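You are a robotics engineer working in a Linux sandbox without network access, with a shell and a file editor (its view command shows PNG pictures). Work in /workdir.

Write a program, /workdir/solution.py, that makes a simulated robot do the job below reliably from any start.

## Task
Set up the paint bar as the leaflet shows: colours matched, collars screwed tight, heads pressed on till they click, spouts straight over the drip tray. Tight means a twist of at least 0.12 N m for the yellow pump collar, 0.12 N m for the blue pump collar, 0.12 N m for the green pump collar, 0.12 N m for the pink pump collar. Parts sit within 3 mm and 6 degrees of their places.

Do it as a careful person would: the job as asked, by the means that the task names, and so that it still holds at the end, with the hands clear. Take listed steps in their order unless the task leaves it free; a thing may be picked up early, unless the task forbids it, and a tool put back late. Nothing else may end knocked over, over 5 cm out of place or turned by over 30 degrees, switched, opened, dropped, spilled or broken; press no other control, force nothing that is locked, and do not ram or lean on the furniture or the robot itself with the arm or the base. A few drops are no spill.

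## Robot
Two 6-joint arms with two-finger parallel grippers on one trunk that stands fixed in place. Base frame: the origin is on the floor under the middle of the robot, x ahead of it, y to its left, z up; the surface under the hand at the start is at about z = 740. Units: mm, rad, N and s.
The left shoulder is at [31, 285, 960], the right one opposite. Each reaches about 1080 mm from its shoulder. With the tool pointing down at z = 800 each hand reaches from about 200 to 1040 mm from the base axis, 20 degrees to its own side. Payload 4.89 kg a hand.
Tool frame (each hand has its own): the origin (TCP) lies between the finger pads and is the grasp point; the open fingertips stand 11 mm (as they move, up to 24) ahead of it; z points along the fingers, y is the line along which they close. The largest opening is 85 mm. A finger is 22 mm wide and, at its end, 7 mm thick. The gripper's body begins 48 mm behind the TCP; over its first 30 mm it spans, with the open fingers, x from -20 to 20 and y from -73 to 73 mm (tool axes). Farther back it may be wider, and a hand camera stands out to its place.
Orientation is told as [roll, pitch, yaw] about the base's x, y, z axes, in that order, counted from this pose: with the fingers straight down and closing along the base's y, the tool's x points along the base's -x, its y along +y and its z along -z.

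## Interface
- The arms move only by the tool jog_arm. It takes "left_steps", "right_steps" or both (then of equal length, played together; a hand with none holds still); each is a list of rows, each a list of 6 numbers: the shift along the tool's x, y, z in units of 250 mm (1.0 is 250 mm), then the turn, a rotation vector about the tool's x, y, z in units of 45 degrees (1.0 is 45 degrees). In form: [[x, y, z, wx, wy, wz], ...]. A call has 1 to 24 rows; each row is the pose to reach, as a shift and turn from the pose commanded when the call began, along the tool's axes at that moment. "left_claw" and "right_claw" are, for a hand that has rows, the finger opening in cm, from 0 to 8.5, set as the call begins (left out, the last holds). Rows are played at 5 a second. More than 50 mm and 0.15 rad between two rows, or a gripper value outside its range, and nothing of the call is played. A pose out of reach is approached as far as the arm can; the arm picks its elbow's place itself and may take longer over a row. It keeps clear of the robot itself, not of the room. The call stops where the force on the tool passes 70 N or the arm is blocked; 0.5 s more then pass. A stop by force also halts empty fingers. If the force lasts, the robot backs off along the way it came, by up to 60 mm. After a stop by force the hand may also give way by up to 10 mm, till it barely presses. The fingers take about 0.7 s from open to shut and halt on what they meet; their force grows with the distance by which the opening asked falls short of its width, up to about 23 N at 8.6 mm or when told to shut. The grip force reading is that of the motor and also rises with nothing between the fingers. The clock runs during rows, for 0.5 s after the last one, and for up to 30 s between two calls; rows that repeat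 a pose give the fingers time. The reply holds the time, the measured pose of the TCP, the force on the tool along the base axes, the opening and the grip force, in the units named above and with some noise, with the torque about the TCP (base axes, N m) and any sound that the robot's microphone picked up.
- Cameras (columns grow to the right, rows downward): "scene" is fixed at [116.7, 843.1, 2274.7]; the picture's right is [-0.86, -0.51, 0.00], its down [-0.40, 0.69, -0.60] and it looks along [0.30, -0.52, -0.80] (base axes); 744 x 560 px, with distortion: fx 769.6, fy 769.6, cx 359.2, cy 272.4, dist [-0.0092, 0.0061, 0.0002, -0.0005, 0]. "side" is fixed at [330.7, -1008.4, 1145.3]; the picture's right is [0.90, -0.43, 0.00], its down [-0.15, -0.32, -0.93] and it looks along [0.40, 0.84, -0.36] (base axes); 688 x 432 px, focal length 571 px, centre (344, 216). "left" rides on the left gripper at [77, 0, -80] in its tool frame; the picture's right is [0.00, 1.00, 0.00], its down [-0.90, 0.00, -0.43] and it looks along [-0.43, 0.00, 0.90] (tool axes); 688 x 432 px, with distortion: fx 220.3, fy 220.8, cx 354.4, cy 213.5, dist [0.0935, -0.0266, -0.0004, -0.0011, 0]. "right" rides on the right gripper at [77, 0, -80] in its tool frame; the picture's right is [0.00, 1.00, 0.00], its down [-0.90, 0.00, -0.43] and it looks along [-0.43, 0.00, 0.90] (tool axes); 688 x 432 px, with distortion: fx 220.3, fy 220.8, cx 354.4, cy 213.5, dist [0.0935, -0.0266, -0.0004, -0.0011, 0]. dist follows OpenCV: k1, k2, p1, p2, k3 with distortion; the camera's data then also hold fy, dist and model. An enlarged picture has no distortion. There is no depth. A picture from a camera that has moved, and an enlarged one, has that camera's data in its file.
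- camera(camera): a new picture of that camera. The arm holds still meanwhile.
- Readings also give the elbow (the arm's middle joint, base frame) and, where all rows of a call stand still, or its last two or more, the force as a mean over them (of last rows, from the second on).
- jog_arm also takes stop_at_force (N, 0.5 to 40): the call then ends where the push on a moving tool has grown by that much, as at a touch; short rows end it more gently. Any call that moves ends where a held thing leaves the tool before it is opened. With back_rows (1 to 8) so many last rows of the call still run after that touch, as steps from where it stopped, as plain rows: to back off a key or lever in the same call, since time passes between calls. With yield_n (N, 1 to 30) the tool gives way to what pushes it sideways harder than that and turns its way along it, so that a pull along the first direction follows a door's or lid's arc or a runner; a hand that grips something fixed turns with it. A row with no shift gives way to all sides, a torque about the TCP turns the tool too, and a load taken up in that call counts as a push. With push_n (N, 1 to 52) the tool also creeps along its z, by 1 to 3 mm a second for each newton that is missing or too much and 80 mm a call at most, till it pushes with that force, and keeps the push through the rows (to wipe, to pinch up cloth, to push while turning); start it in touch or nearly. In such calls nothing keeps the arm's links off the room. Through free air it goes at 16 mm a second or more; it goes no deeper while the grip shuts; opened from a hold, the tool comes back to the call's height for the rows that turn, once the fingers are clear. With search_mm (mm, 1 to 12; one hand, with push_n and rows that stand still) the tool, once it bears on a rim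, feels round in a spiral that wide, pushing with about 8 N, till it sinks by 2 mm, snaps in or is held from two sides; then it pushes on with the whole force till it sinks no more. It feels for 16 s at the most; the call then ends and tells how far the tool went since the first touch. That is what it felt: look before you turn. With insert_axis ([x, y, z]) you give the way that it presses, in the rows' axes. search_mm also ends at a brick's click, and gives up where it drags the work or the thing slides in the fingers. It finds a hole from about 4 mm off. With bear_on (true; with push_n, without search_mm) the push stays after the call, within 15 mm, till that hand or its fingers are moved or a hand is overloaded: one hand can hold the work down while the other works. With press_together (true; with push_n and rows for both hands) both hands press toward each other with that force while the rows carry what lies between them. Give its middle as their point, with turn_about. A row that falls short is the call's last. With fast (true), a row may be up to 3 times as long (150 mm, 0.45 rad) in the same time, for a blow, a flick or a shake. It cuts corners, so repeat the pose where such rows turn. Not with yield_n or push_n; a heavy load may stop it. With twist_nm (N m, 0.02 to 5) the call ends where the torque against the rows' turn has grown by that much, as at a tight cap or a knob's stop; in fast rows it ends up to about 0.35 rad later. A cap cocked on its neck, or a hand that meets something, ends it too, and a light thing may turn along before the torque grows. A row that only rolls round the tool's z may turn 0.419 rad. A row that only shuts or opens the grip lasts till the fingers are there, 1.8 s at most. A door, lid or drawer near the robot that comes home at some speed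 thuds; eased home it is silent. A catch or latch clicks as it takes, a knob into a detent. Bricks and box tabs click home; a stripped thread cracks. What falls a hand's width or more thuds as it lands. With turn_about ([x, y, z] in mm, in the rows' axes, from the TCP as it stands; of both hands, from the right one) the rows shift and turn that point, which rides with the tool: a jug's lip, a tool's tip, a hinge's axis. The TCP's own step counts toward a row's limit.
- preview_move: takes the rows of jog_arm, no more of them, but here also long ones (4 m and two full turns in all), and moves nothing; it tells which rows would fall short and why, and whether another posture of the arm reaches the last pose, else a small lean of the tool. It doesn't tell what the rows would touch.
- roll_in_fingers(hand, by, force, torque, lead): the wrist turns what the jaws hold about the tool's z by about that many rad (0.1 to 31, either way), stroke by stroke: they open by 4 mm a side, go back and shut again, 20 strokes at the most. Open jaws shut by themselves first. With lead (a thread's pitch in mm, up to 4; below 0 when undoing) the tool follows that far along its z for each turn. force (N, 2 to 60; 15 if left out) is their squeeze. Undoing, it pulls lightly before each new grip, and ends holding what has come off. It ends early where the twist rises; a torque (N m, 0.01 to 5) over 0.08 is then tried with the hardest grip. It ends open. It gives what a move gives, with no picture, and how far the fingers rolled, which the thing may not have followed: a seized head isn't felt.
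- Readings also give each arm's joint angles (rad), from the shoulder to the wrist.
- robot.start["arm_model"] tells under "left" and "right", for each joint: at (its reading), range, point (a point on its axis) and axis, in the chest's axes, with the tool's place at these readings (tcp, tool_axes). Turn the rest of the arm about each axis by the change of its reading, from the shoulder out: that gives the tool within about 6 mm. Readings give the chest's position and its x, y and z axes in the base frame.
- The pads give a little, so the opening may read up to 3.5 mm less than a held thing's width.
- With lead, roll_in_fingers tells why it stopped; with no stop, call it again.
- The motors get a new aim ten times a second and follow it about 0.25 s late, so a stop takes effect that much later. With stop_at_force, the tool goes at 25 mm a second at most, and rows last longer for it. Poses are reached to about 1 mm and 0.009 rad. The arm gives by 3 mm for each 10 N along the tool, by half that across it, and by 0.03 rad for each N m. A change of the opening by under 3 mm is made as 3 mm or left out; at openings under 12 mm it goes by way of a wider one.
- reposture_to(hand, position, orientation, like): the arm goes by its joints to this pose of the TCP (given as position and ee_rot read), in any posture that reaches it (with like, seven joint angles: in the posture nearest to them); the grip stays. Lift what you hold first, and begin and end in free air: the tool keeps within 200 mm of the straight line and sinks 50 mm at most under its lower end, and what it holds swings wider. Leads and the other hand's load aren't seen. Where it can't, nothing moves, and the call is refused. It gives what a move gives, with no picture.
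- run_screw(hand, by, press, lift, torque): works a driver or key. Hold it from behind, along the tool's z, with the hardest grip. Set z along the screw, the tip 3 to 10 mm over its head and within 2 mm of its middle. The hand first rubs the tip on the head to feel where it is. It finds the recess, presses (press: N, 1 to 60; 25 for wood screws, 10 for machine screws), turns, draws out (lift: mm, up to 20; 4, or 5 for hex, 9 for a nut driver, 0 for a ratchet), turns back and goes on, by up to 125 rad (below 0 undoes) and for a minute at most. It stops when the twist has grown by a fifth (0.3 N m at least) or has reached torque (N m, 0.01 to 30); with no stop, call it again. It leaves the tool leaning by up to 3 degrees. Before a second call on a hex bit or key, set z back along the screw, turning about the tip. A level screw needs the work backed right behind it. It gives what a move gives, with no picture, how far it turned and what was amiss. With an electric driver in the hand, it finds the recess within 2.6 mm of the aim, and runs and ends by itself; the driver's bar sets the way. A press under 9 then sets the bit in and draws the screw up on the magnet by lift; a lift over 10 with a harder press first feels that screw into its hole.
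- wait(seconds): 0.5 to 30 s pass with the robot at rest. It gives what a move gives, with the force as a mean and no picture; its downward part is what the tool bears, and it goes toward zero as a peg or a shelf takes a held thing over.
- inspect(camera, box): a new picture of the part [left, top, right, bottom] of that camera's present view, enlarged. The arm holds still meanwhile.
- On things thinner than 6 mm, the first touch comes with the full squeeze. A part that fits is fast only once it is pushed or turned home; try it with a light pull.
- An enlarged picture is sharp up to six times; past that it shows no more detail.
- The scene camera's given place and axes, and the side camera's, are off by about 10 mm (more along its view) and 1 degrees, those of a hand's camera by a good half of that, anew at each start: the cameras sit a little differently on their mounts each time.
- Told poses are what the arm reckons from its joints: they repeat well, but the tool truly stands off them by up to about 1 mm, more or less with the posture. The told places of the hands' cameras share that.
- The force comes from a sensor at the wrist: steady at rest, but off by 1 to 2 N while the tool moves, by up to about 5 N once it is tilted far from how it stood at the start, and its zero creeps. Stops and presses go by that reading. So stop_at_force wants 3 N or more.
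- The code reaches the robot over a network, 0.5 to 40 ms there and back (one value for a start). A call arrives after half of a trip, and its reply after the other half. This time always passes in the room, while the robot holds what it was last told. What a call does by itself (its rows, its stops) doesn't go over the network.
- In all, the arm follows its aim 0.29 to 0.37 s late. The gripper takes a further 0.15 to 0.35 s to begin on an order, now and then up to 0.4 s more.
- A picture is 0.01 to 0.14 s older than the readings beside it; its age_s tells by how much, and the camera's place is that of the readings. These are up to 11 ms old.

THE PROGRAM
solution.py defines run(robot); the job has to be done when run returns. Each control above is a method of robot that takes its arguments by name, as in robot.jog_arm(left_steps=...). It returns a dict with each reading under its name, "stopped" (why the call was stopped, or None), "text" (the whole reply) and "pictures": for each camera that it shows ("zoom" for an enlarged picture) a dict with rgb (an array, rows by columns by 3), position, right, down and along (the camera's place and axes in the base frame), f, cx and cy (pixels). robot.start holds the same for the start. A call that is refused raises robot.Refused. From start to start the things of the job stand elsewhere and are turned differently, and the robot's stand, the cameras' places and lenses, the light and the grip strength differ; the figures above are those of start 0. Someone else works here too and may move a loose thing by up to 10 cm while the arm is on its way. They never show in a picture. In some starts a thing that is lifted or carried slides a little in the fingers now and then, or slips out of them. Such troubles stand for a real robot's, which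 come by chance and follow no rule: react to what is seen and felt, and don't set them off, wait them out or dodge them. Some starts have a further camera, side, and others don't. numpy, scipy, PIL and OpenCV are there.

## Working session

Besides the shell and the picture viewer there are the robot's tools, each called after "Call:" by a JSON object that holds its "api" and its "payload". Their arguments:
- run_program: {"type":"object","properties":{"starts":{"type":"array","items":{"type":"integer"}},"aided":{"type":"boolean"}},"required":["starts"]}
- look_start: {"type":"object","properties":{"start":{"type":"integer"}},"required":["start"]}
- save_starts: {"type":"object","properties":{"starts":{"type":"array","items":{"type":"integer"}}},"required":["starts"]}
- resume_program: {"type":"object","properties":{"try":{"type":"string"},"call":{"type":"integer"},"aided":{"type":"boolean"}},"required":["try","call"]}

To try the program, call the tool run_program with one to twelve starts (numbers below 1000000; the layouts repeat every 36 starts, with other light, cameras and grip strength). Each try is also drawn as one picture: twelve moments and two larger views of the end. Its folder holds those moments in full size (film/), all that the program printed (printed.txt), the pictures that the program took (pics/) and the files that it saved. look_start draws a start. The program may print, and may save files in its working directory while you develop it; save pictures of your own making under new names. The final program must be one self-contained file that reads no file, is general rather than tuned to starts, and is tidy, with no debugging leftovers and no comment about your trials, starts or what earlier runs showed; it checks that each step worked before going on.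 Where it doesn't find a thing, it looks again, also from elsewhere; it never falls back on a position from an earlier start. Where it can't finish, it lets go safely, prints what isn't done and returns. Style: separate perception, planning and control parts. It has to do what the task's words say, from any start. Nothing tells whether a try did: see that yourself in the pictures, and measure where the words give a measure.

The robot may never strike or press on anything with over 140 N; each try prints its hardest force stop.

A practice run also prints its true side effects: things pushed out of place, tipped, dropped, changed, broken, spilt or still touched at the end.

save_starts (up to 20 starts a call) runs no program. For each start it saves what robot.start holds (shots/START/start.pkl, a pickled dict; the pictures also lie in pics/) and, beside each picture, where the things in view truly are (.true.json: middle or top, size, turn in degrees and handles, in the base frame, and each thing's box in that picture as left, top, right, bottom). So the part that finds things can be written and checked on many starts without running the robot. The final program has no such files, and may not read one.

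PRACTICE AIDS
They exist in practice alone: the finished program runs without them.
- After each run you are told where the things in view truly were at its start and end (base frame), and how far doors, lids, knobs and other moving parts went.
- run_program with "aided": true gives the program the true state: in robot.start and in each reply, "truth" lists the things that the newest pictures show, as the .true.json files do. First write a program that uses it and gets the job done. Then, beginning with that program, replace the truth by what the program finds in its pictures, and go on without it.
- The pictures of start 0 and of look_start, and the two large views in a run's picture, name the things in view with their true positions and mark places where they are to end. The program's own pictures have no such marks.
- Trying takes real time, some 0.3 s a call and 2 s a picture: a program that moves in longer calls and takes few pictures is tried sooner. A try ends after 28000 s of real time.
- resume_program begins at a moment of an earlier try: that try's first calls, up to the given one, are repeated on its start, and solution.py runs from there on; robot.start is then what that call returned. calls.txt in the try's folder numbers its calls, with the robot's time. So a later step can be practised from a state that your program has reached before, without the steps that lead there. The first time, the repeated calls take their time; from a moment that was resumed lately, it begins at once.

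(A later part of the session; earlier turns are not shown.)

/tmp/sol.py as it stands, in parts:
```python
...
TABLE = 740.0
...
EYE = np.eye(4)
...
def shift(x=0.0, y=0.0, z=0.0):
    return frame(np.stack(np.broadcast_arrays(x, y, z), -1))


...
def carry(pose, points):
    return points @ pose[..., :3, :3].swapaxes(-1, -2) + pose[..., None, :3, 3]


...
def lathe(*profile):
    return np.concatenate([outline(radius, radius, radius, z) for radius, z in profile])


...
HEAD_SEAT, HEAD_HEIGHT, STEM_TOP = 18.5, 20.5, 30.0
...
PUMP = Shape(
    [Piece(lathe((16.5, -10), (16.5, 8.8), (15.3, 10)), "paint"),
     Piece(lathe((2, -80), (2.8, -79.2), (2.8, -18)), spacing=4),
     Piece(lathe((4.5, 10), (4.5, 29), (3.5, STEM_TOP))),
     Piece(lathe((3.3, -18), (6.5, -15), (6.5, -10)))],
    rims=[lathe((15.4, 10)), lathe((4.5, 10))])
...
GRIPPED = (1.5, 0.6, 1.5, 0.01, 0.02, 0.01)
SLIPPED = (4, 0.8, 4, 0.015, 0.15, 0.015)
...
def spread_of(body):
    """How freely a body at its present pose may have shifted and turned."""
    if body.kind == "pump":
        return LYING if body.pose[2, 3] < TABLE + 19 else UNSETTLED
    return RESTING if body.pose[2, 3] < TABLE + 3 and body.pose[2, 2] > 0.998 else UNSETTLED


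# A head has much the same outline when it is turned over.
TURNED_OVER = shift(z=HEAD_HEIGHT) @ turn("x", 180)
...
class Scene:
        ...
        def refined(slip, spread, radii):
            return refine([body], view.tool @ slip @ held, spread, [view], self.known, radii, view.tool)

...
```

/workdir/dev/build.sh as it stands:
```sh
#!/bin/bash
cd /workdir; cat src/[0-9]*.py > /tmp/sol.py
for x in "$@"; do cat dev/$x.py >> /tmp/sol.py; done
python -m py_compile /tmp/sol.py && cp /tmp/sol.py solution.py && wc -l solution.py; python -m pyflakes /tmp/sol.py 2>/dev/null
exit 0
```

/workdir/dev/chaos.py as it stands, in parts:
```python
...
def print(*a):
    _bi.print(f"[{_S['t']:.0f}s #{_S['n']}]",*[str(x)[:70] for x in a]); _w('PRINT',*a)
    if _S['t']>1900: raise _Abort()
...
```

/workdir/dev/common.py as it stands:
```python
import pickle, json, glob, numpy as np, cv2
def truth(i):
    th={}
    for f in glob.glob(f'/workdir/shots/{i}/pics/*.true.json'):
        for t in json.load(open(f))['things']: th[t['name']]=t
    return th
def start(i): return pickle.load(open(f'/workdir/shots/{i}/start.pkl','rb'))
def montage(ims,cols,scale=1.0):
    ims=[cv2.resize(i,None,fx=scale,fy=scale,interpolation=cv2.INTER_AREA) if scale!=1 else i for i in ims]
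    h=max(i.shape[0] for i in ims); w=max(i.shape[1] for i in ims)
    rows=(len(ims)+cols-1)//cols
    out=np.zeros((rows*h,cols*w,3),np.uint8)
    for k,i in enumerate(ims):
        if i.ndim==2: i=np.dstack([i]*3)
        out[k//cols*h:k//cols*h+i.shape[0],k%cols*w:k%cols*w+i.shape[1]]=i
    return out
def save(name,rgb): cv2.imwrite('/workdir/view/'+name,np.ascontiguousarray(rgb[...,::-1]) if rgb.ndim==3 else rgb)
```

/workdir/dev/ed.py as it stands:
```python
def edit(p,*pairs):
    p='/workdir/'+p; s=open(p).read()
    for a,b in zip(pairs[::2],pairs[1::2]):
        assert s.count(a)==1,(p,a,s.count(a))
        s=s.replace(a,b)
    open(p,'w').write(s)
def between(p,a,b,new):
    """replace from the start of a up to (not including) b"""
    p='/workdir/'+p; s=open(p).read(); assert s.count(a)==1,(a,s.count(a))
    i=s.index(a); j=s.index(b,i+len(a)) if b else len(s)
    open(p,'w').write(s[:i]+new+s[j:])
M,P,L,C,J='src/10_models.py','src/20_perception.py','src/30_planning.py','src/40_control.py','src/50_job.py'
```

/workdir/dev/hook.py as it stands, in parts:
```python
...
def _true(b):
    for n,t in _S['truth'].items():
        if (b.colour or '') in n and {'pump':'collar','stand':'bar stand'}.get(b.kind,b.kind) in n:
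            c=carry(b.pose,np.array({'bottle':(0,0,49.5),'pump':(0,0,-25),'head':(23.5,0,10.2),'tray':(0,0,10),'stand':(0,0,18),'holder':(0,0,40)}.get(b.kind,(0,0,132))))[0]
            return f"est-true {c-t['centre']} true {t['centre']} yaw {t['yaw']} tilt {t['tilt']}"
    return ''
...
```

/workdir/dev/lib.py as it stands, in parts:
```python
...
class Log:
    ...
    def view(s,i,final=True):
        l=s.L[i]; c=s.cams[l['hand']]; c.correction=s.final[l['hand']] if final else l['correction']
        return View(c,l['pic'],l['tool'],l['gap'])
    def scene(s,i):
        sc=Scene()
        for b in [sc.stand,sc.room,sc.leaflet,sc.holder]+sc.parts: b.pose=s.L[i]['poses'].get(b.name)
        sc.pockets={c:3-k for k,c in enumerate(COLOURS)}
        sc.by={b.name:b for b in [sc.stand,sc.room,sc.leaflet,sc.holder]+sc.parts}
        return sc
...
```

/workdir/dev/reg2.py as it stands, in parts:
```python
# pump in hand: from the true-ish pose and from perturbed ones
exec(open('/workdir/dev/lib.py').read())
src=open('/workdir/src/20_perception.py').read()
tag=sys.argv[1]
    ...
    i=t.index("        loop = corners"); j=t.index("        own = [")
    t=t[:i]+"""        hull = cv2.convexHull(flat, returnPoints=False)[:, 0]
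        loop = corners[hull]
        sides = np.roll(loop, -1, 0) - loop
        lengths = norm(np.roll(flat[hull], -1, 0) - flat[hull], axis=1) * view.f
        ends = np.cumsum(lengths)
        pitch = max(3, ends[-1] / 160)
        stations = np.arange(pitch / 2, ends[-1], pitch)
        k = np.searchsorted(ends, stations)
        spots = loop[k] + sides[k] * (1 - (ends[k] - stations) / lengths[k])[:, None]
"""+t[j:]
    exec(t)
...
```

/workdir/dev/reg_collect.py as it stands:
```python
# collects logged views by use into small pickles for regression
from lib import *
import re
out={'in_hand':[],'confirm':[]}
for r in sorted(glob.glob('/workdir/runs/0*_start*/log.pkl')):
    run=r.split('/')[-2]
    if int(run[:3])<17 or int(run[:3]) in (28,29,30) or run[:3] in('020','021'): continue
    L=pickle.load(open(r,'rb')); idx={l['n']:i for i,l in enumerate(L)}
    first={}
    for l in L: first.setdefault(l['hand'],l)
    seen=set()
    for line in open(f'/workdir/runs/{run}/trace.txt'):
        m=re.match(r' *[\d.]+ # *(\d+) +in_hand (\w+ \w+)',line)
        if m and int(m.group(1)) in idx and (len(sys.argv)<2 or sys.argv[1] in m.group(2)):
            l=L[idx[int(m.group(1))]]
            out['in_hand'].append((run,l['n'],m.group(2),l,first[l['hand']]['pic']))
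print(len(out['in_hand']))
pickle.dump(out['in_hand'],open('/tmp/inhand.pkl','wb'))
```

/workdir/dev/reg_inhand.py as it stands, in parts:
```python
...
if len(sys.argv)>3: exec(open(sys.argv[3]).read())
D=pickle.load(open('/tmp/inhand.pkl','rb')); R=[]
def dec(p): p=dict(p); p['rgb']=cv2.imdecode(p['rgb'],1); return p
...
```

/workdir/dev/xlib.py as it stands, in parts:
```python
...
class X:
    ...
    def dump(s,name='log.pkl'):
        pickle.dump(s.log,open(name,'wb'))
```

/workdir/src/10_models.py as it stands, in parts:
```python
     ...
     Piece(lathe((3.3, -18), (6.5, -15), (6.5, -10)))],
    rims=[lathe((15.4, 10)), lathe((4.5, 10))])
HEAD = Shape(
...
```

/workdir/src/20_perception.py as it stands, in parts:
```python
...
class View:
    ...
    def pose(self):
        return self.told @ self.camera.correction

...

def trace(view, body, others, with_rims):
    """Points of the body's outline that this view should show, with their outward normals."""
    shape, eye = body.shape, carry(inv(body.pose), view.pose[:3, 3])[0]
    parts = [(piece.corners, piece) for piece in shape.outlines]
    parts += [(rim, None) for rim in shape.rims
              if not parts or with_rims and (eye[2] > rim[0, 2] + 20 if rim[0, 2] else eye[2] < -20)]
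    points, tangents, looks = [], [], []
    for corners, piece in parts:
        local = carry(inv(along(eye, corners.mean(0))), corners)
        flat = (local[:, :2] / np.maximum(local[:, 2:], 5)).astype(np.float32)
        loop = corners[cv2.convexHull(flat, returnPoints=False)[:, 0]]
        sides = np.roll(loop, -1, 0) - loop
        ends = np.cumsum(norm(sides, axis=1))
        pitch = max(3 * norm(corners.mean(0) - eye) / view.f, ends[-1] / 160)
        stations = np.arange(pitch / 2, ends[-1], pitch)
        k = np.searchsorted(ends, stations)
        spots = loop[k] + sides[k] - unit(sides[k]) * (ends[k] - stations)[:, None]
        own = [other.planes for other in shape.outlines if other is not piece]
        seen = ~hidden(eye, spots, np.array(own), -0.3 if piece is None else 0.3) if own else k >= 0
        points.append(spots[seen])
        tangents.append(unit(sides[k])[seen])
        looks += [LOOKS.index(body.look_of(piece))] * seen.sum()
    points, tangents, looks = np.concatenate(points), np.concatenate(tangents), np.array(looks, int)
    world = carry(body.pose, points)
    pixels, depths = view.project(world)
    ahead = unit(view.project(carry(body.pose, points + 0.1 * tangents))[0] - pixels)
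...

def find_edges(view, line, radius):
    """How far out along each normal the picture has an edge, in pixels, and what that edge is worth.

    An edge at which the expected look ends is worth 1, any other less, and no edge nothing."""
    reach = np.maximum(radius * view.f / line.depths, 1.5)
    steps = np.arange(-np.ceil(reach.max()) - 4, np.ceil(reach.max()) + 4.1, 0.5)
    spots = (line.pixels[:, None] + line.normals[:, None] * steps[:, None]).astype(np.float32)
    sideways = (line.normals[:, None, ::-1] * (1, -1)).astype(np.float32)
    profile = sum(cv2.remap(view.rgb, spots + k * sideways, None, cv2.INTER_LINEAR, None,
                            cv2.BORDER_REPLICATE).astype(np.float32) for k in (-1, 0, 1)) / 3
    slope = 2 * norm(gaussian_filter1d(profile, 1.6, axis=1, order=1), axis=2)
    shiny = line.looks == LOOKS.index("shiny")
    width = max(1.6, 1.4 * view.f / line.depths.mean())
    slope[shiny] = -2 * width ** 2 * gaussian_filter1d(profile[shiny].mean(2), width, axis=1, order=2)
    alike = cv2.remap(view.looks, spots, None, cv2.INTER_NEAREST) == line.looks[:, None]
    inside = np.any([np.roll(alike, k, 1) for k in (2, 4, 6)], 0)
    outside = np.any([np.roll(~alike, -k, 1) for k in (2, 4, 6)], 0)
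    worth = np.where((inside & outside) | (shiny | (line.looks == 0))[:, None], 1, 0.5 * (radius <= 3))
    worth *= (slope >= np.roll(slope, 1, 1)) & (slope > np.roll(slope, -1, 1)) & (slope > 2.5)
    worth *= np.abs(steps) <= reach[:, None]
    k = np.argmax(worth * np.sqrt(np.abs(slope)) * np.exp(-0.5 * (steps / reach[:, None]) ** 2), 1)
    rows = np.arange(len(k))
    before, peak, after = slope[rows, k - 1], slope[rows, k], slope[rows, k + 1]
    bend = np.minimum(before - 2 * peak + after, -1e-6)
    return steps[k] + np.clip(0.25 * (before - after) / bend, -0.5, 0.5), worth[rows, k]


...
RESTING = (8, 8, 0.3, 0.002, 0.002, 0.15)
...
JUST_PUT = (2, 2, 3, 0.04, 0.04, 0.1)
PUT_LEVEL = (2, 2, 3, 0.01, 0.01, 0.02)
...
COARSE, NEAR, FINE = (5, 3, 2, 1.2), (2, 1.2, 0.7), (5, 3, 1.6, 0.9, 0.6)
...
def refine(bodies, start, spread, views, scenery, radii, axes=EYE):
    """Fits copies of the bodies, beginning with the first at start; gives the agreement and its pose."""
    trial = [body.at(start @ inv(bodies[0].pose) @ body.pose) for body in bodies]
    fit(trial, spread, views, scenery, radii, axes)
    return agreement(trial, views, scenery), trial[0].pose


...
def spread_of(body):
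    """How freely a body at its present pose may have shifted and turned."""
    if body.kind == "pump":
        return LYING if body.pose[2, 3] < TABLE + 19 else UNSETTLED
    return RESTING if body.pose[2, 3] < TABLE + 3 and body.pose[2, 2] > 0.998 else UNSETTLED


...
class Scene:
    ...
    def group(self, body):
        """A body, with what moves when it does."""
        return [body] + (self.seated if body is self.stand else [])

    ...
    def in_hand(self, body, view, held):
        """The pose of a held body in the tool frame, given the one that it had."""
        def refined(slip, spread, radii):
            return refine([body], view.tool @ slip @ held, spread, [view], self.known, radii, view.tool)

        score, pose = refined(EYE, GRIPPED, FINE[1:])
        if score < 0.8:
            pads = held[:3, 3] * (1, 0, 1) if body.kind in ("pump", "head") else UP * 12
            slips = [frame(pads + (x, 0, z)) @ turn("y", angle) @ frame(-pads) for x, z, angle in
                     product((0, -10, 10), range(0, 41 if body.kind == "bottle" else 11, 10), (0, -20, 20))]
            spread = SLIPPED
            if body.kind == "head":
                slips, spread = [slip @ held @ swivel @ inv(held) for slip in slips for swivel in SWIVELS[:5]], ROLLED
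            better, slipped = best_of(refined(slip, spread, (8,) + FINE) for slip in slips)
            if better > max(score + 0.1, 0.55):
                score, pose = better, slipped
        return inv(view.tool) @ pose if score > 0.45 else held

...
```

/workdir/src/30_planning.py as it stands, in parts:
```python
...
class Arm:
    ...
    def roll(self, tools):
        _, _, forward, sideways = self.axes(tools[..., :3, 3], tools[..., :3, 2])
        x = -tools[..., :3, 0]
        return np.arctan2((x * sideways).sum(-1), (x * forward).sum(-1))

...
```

```bash
cd /workdir/dev && cat > reg3.py <<'E'
exec(open('/workdir/dev/lib.py').read())
import re,collections
src=open('/workdir/src/20_perception.py').read()
a=src.index('def trace('); b=src.index('def find_edges'); t=src[a:b]
i=t.index("        loop = corners"); j=t.index("        own = [")
t=t[:i]+"""        hull = cv2.convexHull(flat, returnPoints=False)[:, 0]
        loop = corners[hull]
        sides = np.roll(loop, -1, 0) - loop
        lengths = norm(np.roll(flat[hull], -1, 0) - flat[hull], axis=1) * view.f
        ends = np.cumsum(lengths)
        pitch = max(3, ends[-1] / 160)
        stations = np.arange(pitch / 2, ends[-1], pitch)
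        k = np.searchsorted(ends, stations)
        spots = loop[k] + sides[k] * (1 - (ends[k] - stations) / lengths[k])[:, None]
"""+t[j:]
old=trace; exec(t); new=trace; R=collections.defaultdict(list)
OFF={'bottle':(0,0,49.5),'pump':(0,0,-25),'head':(23.5,0,10.2),'tray':(0,0,10),'stand':(0,0,18),'holder':(0,0,40)}
rims=list(PUMP.rims)
for run in sys.argv[2:]:
    G=Log(run); idx={l['n']:i for i,l in enumerate(G.L)}; vs={}
    for line in open(f'/workdir/runs/{run}/trace.txt'):
        m=re.match(r' *[\d.]+ # *(\d+) +confirm (stand|tray|holder|\w+ \w+) ([\d.]+)',line)
        if not m or int(m.group(1)) not in idx or float(m.group(3))==0: continue
        i=idx[int(m.group(1))]; 
        if i not in vs: vs={i:G.view(i)}
        v=vs[i]; sc=G.scene(i); b=sc.by[m.group(2)]
        tt=[x for x in G.L[i]['truth'] if (b.colour or '') in x['name'] and {'pump':'collar','stand':'bar stand'}.get(b.kind,b.kind) in x['name']]
        if not tt or b.pose is None: continue
        on=b.kind!='stand' and b.pose[2,3]>TABLE+{'bottle':5,'tray':5}.get(b.kind,80); row=[]
        for trace in (old,new):
            PUMP.rims=rims+[lathe((3.5,STEM_TOP))]*(trace is new)
            sp=(PUT_LEVEL if b.kind=='tray' else JUST_PUT) if on else RESTING if b.kind=='stand' else spread_of(b)
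            q,P=refine([b],b.pose,sp,[v],sc.known,FINE); e=carry(P,np.array(OFF[b.kind],float))[0]-tt[0]['centre']
            q2,_=refine([b],shift(-30,35)@b.pose,sp,[v],sc.known,FINE)
            row+=[q,norm(e[:2]),abs(e[2]),q2]
        R[b.kind+' seated'*bool(on)].append(row)
pickle.dump(dict(R),open(sys.argv[1],'wb'))
E
ls ../runs | grep -E '^02[56]' > /tmp/l.txt; time (python reg3.py /tmp/ra.pkl $(head -12 /tmp/l.txt | grep -v 025_start113) & python reg3.py /tmp/rb.pkl $(tail -12 /tmp/l.txt); wait)
python - <<'E'
import pickle,numpy as np
np.set_printoptions(precision=2,suppress=True,linewidth=170)
A,B=[pickle.load(open(f'/tmp/r{x}.pkl','rb')) for x in 'ab']
for k in A:
    X=np.array(A[k]+B.get(k,[])); print(k,len(X))
    for p in (2,50,95,99): print('  p',p,np.percentile(X[:,:4],p,axis=0),np.percentile(X[:,4:],p,axis=0))
E
```

```text
bottle 101
  p 2 [0.78 0.15 0.19 0.05] [0.79 0.16 0.19 0.04]
  p 50 [0.94 1.07 0.63 0.13] [0.92 1.03 0.63 0.11]
  p 95 [0.95 2.17 1.14 0.19] [0.93 2.16 1.13 0.19]
  p 99 [0.95 2.42 1.22 0.27] [0.94 2.36 1.23 0.32]
stand 1021
  p 2 [0.5  0.17 0.01 0.  ] [0.5  0.16 0.01 0.  ]
  p 50 [0.88 0.88 0.26 0.21] [0.88 0.88 0.26 0.21]
  p 95 [0.96 2.11 1.   0.42] [0.96 2.1  1.   0.4 ]
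  p 99 [0.97 2.98 1.31 0.48] [0.97 2.87 1.33 0.47]
bottle seated 96
  p 2 [0.8  0.12 0.1  0.11] [0.78 0.21 0.04 0.09]
  p 50 [0.92 1.11 1.17 0.27] [0.91 1.11 1.16 0.28]
  p 95 [0.94 2.04 1.96 0.34] [0.92 2.08 2.03 0.37]
  p 99 [0.94 2.41 2.67 0.36] [0.93 2.35 2.67 0.39]
tray 76
  p 2 [0.65 0.15 0.02 0.01] [0.65 0.12 0.02 0.02]
  p 50 [0.91 1.31 0.23 0.24] [0.91 1.33 0.23 0.24]
  p 95 [0.94 9.8  0.73 0.47] [0.94 9.1  0.73 0.5 ]
  p 99 [ 0.94 36.55  1.05  0.54] [ 0.94 35.49  1.05  0.54]
pump 174
  p 2 [0.56 0.17 0.03 0.  ] [0.56 0.18 0.04 0.  ]
  p 50 [0.88 1.1  0.46 0.13] [0.87 1.12 0.44 0.13]
  p 95 [0.93 2.67 1.98 0.29] [0.92 2.65 1.97 0.29]
  p 99 [0.94 5.02 3.28 0.34] [0.93 5.03 3.15 0.35]
pump seated 276
  p 2 [0.51 0.17 0.03 0.09] [0.5  0.13 0.04 0.09]
  p 50 [0.68 0.88 0.67 0.27] [0.69 0.91 0.69 0.26]
  p 95 [0.84 2.43 1.81 0.44] [0.82 2.56 1.85 0.42]
  p 99 [0.86 3.39 3.71 0.46] [0.84 3.16 3.86 0.46]
holder 54
  p 2 [0.46 0.31 0.   0.05] [0.48 0.28 0.01 0.05]
  p 50 [0.65 1.57 0.12 0.12] [0.67 1.39 0.12 0.12]
  p 95 [0.88 3.51 0.38 0.29] [0.87 3.61 0.37 0.3 ]
  p 99 [0.93 3.76 0.42 0.81] [0.92 3.75 0.42 0.83]
tray seated 23
  p 2 [0.77 0.19 0.28 0.01] [0.76 0.26 0.24 0.01]
  p 50 [0.94 1.07 0.97 0.05] [0.94 1.06 1.04 0.04]
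  p 95 [0.94 1.83 3.26 0.13] [0.94 1.92 3.23 0.13]
  p 99 [0.94 2.26 3.5  0.16] [0.94 2.29 3.49 0.18]
head 110
  p 2 [0.7  0.13 0.01 0.  ] [0.68 0.14 0.01 0.  ]
  p 50 [0.83 0.77 0.28 0.06] [0.82 0.77 0.27 0.07]
  p 95 [0.87 2.09 0.61 0.2 ] [0.86 2.09 0.61 0.21]
  p 99 [0.88 2.65 0.73 0.24] [0.87 2.64 0.73 0.22]
head seated 283
  p 2 [0.55 0.13 0.04 0.01] [0.55 0.14 0.04 0.  ]
  p 50 [0.65 0.76 0.66 0.21] [0.64 0.75 0.62 0.21]
  p 95 [0.74 1.73 1.54 0.29] [0.72 1.69 1.57 0.3 ]
  p 99 [0.75 2.04 2.03 0.32] [0.74 2.03 2.   0.33]
real	2m58.181s
user	5m36.058s
sys	0m0.985s
```

```bash
cd /workdir/dev && python reg_collect.py head && cp /tmp/inhand.pkl /tmp/ih_head.pkl && python reg_collect.py bottle && cp /tmp/inhand.pkl /tmp/ih_bottle.pkl && sed -i "s#open('/tmp/inhand.pkl','rb')#open(f'/tmp/ih_{kind}.pkl','rb')#" reg_inhand.py && (python reg_inhand.py head base > /tmp/r1.txt & python reg_inhand.py bottle base > /tmp/r2.txt; wait) && cd .. && cp -r src /tmp/src_before && python - <<'E'
exec(open('dev/ed.py').read())
between(P,"        loop = corners[cv2.convexHull(flat","        own = [other.planes","""        hull = cv2.convexHull(flat, returnPoints=False)[:, 0]
        loop, sides = corners[hull], corners[np.roll(hull, -1)] - corners[hull]
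        lengths = view.f * norm(flat[np.roll(hull, -1)] - flat[hull], axis=1)
        ends = np.cumsum(lengths)
        pitch = max(3, ends[-1] / 160)
        stations = np.arange(pitch / 2, ends[-1], pitch)
        k = np.searchsorted(ends, stations)
        spots = loop[k] + sides[k] * (1 - (ends[k] - stations) / lengths[k])[:, None]
""")
edit(P,"""        score, pose = refined(EYE, GRIPPED, FINE[1:])
        if score < 0.8:
""","""        score, pose = refined(EYE, GRIPPED, FINE[1:])
        better, slipped = refined(inv(view.tool) @ pose @ inv(held), SLIPPED, FINE)
        if better > max(score + 0.03, 0.55):
            score, pose = better, slipped
        if score < 0.8:
""")
edit(M,"rims=[lathe((15.4, 10)), lathe((4.5, 10))])","rims=[lathe((15.4, 10)), lathe((4.5, 10)), lathe((3.5, STEM_TOP))])")
E
cd dev; (python reg_inhand.py head new > /tmp/r3.txt & python reg_inhand.py bottle new > /tmp/r4.txt; wait); cat /tmp/r1.txt /tmp/r3.txt /tmp/r2.txt /tmp/r4.txt
```

```text
293
291
Still running in the background as job /tmp/bash_jobs.1000/07aa1eb86765 (pid 11406).
```

```bash
cat /tmp/bash_jobs.1000/07aa1eb86765/std*; ps aux --sort=-%cpu | head -5; free -m; cat /tmp/r[1-4].txt | head -60
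```

```text
293
291
USER       PID %CPU %MEM    VSZ   RSS TTY      STAT START   TIME COMMAND
root         1  0.4  0.3  67764 15088 ?        S<Ll 07:38   3:09 /process_api --firecracker-init --addr 0.0.0.0:2024 --max-ws-buffer-size 32768 --block-local-connections --log-vsock-port 5002 --control-vsock-port 5001 --listen-vsock-port 2024 --tcp-readiness-only --auth-required
               total        used        free      shared  buff/cache   available
Mem:            3984         815        2834          13         588        3169
Swap:              0           0           0
base head 293 median [0.72 0.4  0.32 0.79 0.76] p95 [1.72 1.17 0.9  0.88 6.5 ] q p5 0.72
   018_start4 33 [1.72 0.35 8.34 0.85 7.  ]
   025_start113 439 [3.8  1.07 0.24 0.78 1.05]
   025_start113 463 [3.33 0.99 0.3  0.76 1.34]
   025_start113 491 [3.55 0.6  0.69 0.92 1.13]
   025_start120 331 [1.62 1.73 3.75 0.78 1.36]
   026_start136 412 [2.64 0.25 0.65 0.8  6.14]
   027_start143 428 [0.41 2.36 4.74 0.68 0.66]
   027_start148 34 [1.54 1.36 7.67 0.83 7.54]
base bottle 291 median [0.86 0.35 0.39 0.82 1.02] p95 [1.86 1.   0.76 0.88 4.21] q p5 0.74
   025_start113 62 [3.85 1.36 0.48 0.84 1.42]
   026_start139 63 [2.75 0.23 0.26 0.8  1.05]
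```

```bash
cat /tmp/r3.txt /tmp/r4.txt
```

```text
new head 293 median [0.73 0.41 0.31 0.78 0.76] p95 [1.76 1.14 0.82 0.88 6.33] q p5 0.73
   018_start4 33 [1.72 0.47 8.51 0.86 7.24]
   022_start82 441 [ 1.3   0.36  7.37  0.84 11.19]
   025_start113 439 [3.8  1.07 0.23 0.77 1.05]
   025_start113 463 [3.33 0.98 0.33 0.76 1.32]
   025_start113 491 [3.52 0.57 0.68 0.93 1.08]
   025_start120 331 [1.57 1.7  3.72 0.76 1.31]
   026_start139 535 [3.18 0.21 0.35 0.81 4.21]
   027_start148 34 [1.46 1.4  6.68 0.84 6.88]
new bottle 291 median [0.84 0.37 0.38 0.82 1.02] p95 [1.89 1.06 0.79 0.89 4.72] q p5 0.73
   025_start113 62 [3.85 1.36 0.48 0.84 1.43]
   026_start135 101 [0.61 1.9  4.77 0.83 7.52]
   026_start139 63 [2.78 0.39 0.26 0.83 1.09]
```

```bash
cd /workdir && python - <<'E'
exec(open('dev/ed.py').read())
edit(P,"""        better, slipped = refined(inv(view.tool) @ pose @ inv(held), SLIPPED, FINE)
        if better > max(score + 0.03, 0.55):
            score, pose = better, slipped
""","""        if body.kind == "pump":
            # The collar looks much the same at any tilt, so even a slight gain tells of a slip.
            better, tilted = refined(inv(view.tool) @ pose @ inv(held), SLIPPED, FINE)
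            if better > max(score + 0.03, 0.55):
                score, pose = better, tilted
""")
E
dev/build.sh hook; cd dev; (python pl2.py $(seq 0 2 35) > /tmp/p1.txt & python pl2.py $(seq 1 2 35) > /tmp/p2.txt; wait); sort -n /tmp/p1.txt /tmp/p2.txt | cut -c1-330
```

```text
2305 solution.py
0 13s relay yellow pump r w33/50 2>0 c0; relay blue pump r w33/50 17>15 c2
1 22s relay yellow pump r w33/50 2>0 c2; relay blue pump r w6/20 2>0 c5; relay pink pump r w6/20 0>0 c4
2 12s relay pink pump r w33/50 2>0 c0; relay yellow pump r w9/23 15>0 c3
3 9s yellow pump r w33/50 35>55 c13; relay pink pump r w33/50 0>0 c0
4 21s relay green head l w24/42 45>45 c5 t0; relay green pump r w33/50 13>15 c1; relay blue pump r w6/20 0>0 c5; relay yellow pump r w20/32 15>0 c8; pink head r w24/42 15>15 c13
5 81s relay pink pump r w33/50 2>0 c0; relay blue pump r w33/50 17>15 c0; relay pink head r w71/82 12>12 c6 t0; relay green pump r w33/50 15>0 c3
6 26s relay pink pump r w33/50 2>0 c2; relay blue pump r w33/50 15>0 c1; relay yellow pump r w33/50 17>15 c2; relay green pump r w20/32 15>0 c4
7 15s relay blue pump r w33/50 2>0 c0; relay green pump r w6/20 15>0 c4
8 71s relay yellow head r w24/42 30>30 c5 t0; relay yellow pump r w9/23 15>0 c5; relay green pump r w6/20 2>0 c5; relay pink pump r w20/32 0>0 c6
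9 21s yellow pump r w33/41 43>45 c11; relay blue pump l w33/50 2>0 c0; relay pink pump l w6/20 0>0 c4
10 23s relay yellow pump r w33/41 17>15 c3; relay blue pump l w33/50 2>0 c4; relay pink pump r w6/20 15>0 c6
11 25s pink pump r w33/41 43>45 c16; relay blue pump r w33/50 2>0 c0; relay yellow pump r w33/50 2>0 c0; relay green pump r w6/20 15>0 c4
12 16s relay blue pump r w33/50 32>30 c3; relay yellow pump l w6/20 2>0 c4
13 25s relay green pump r w33/50 2>0 c2; relay yellow pump r w6/20 2>0 c4; relay blue pump r w20/32 2>0 c4
14 140s relay blue pump l w20/32 30>0 c6; relay pink pump r w20/32 15>0 c9; slide holder r w48/68 0>0 c0[ 0.    0.   -0.79]; relay green pump r w6/20 47>15 c10; slide holder r w48/68 0>0 c0[0.   0.   0.79]
15 12s relay green pump r w33/50 2>0 c0; relay blue pump r w33/50 13>15 c1
16 14s pink pump r w33/41 33>55 c15; relay yellow pump r w6/20 3>0 c4; relay green pump r w6/20 20>15 c4
17 7s relay pink pump r w33/50 2>0 c0
18 29s relay pink pump l w33/50 15>15 c0; relay green pump r w33/50 2>0 c2; relay yellow pump r w33/50 17>15 c0; relay blue pump r w20/32 15>0 c7
19 16s relay green pump r w6/20 15>0 c6; relay blue pump r w20/32 30>0 c5; relay yellow head r w24/42 0>0 c3 t0
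20 11s relay blue pump l w6/20 13>15 c6; relay blue head r w71/82 0>0 c7 t0; relay green head r w71/82 32>32 c10 t0
21 13s relay pink pump r w33/50 0>0 c3; relay green pump r w9/23 15>0 c4; yellow head r w24/33 15>15 c12; relay green head r w71/82 22>22 c7 t0
22 23s relay yellow pump r w33/50 17>15 c2; relay pink pump r w33/50 13>15 c3; relay blue pump r w6/20 23>15 c7
23 23s relay yellow pump l w33/50 17>15 c0; relay pink pump r w33/50 2>0 c2; relay green pump r w9/23 15>0 c3
24 19s relay green pump r w33/50 2>0 c2; relay pink pump r w33/50 17>15 c1; relay yellow pump r w33/50 15>0 c4
25 12s yellow pump r w33/41 33>55 c14; relay pink pump l w33/50 0>0 c0; relay blue pump r w6/20 20>15 c7
26 13s pink pump r w33/50 33>55 c13; relay yellow pump r w33/50 0>0 c0; relay blue pump r w6/20 2>0 c4
27 16s relay blue pump r w33/50 2>0 c0; relay pink pump r w6/20 0>0 c7
28 20s green pump r w33/41 43>45 c11; yellow pump r w33/41 33>55 c12; relay pink pump r w9/23 0>0 c3; relay blue pump r w9/23 2>0 c3
29 31s relay blue pump r w33/50 13>15 c2; relay pink bottle l w24/42 52>52 c11; relay pink pump r w33/50 2>0 c0; relay yellow pump r w20/32 15>0 c4
30 14s relay pink pump r w33/50 2>0 c0; relay blue pump r w6/20 2>0 c4
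31 14s stroke green 175/10; stroke yellow 175/10; stroke blue 135/20; relay pink pump r w33/50 17>15 c0; slide holder r w48/68 0>0 c0[-70.   0.   0.]; slide holder r w48/68 0>0 c0[70.  0.  0.]
32 26s relay pink pump l w33/50 15>15 c0; relay green pump r w33/50 2>0 c2; relay blue pump r w33/50 2>0 c0; relay yellow pump r w20/32 2>0 c6
33 20s relay blue pump l w6/20 32>30 c8; relay blue bottle l w46/66 48>48 c9; stroke green 175/10; stroke blue 135/20; relay yellow pump r w6/20 2>0 c4; stroke yellow 175/10; relay pink pump r w6/20 23>15 c6
34 12s relay blue pump r w33/50 2>0 c0; relay yellow pump r w33/50 13>15 c0
35 7s relay yellow pump r w33/50 2>0 c0
```

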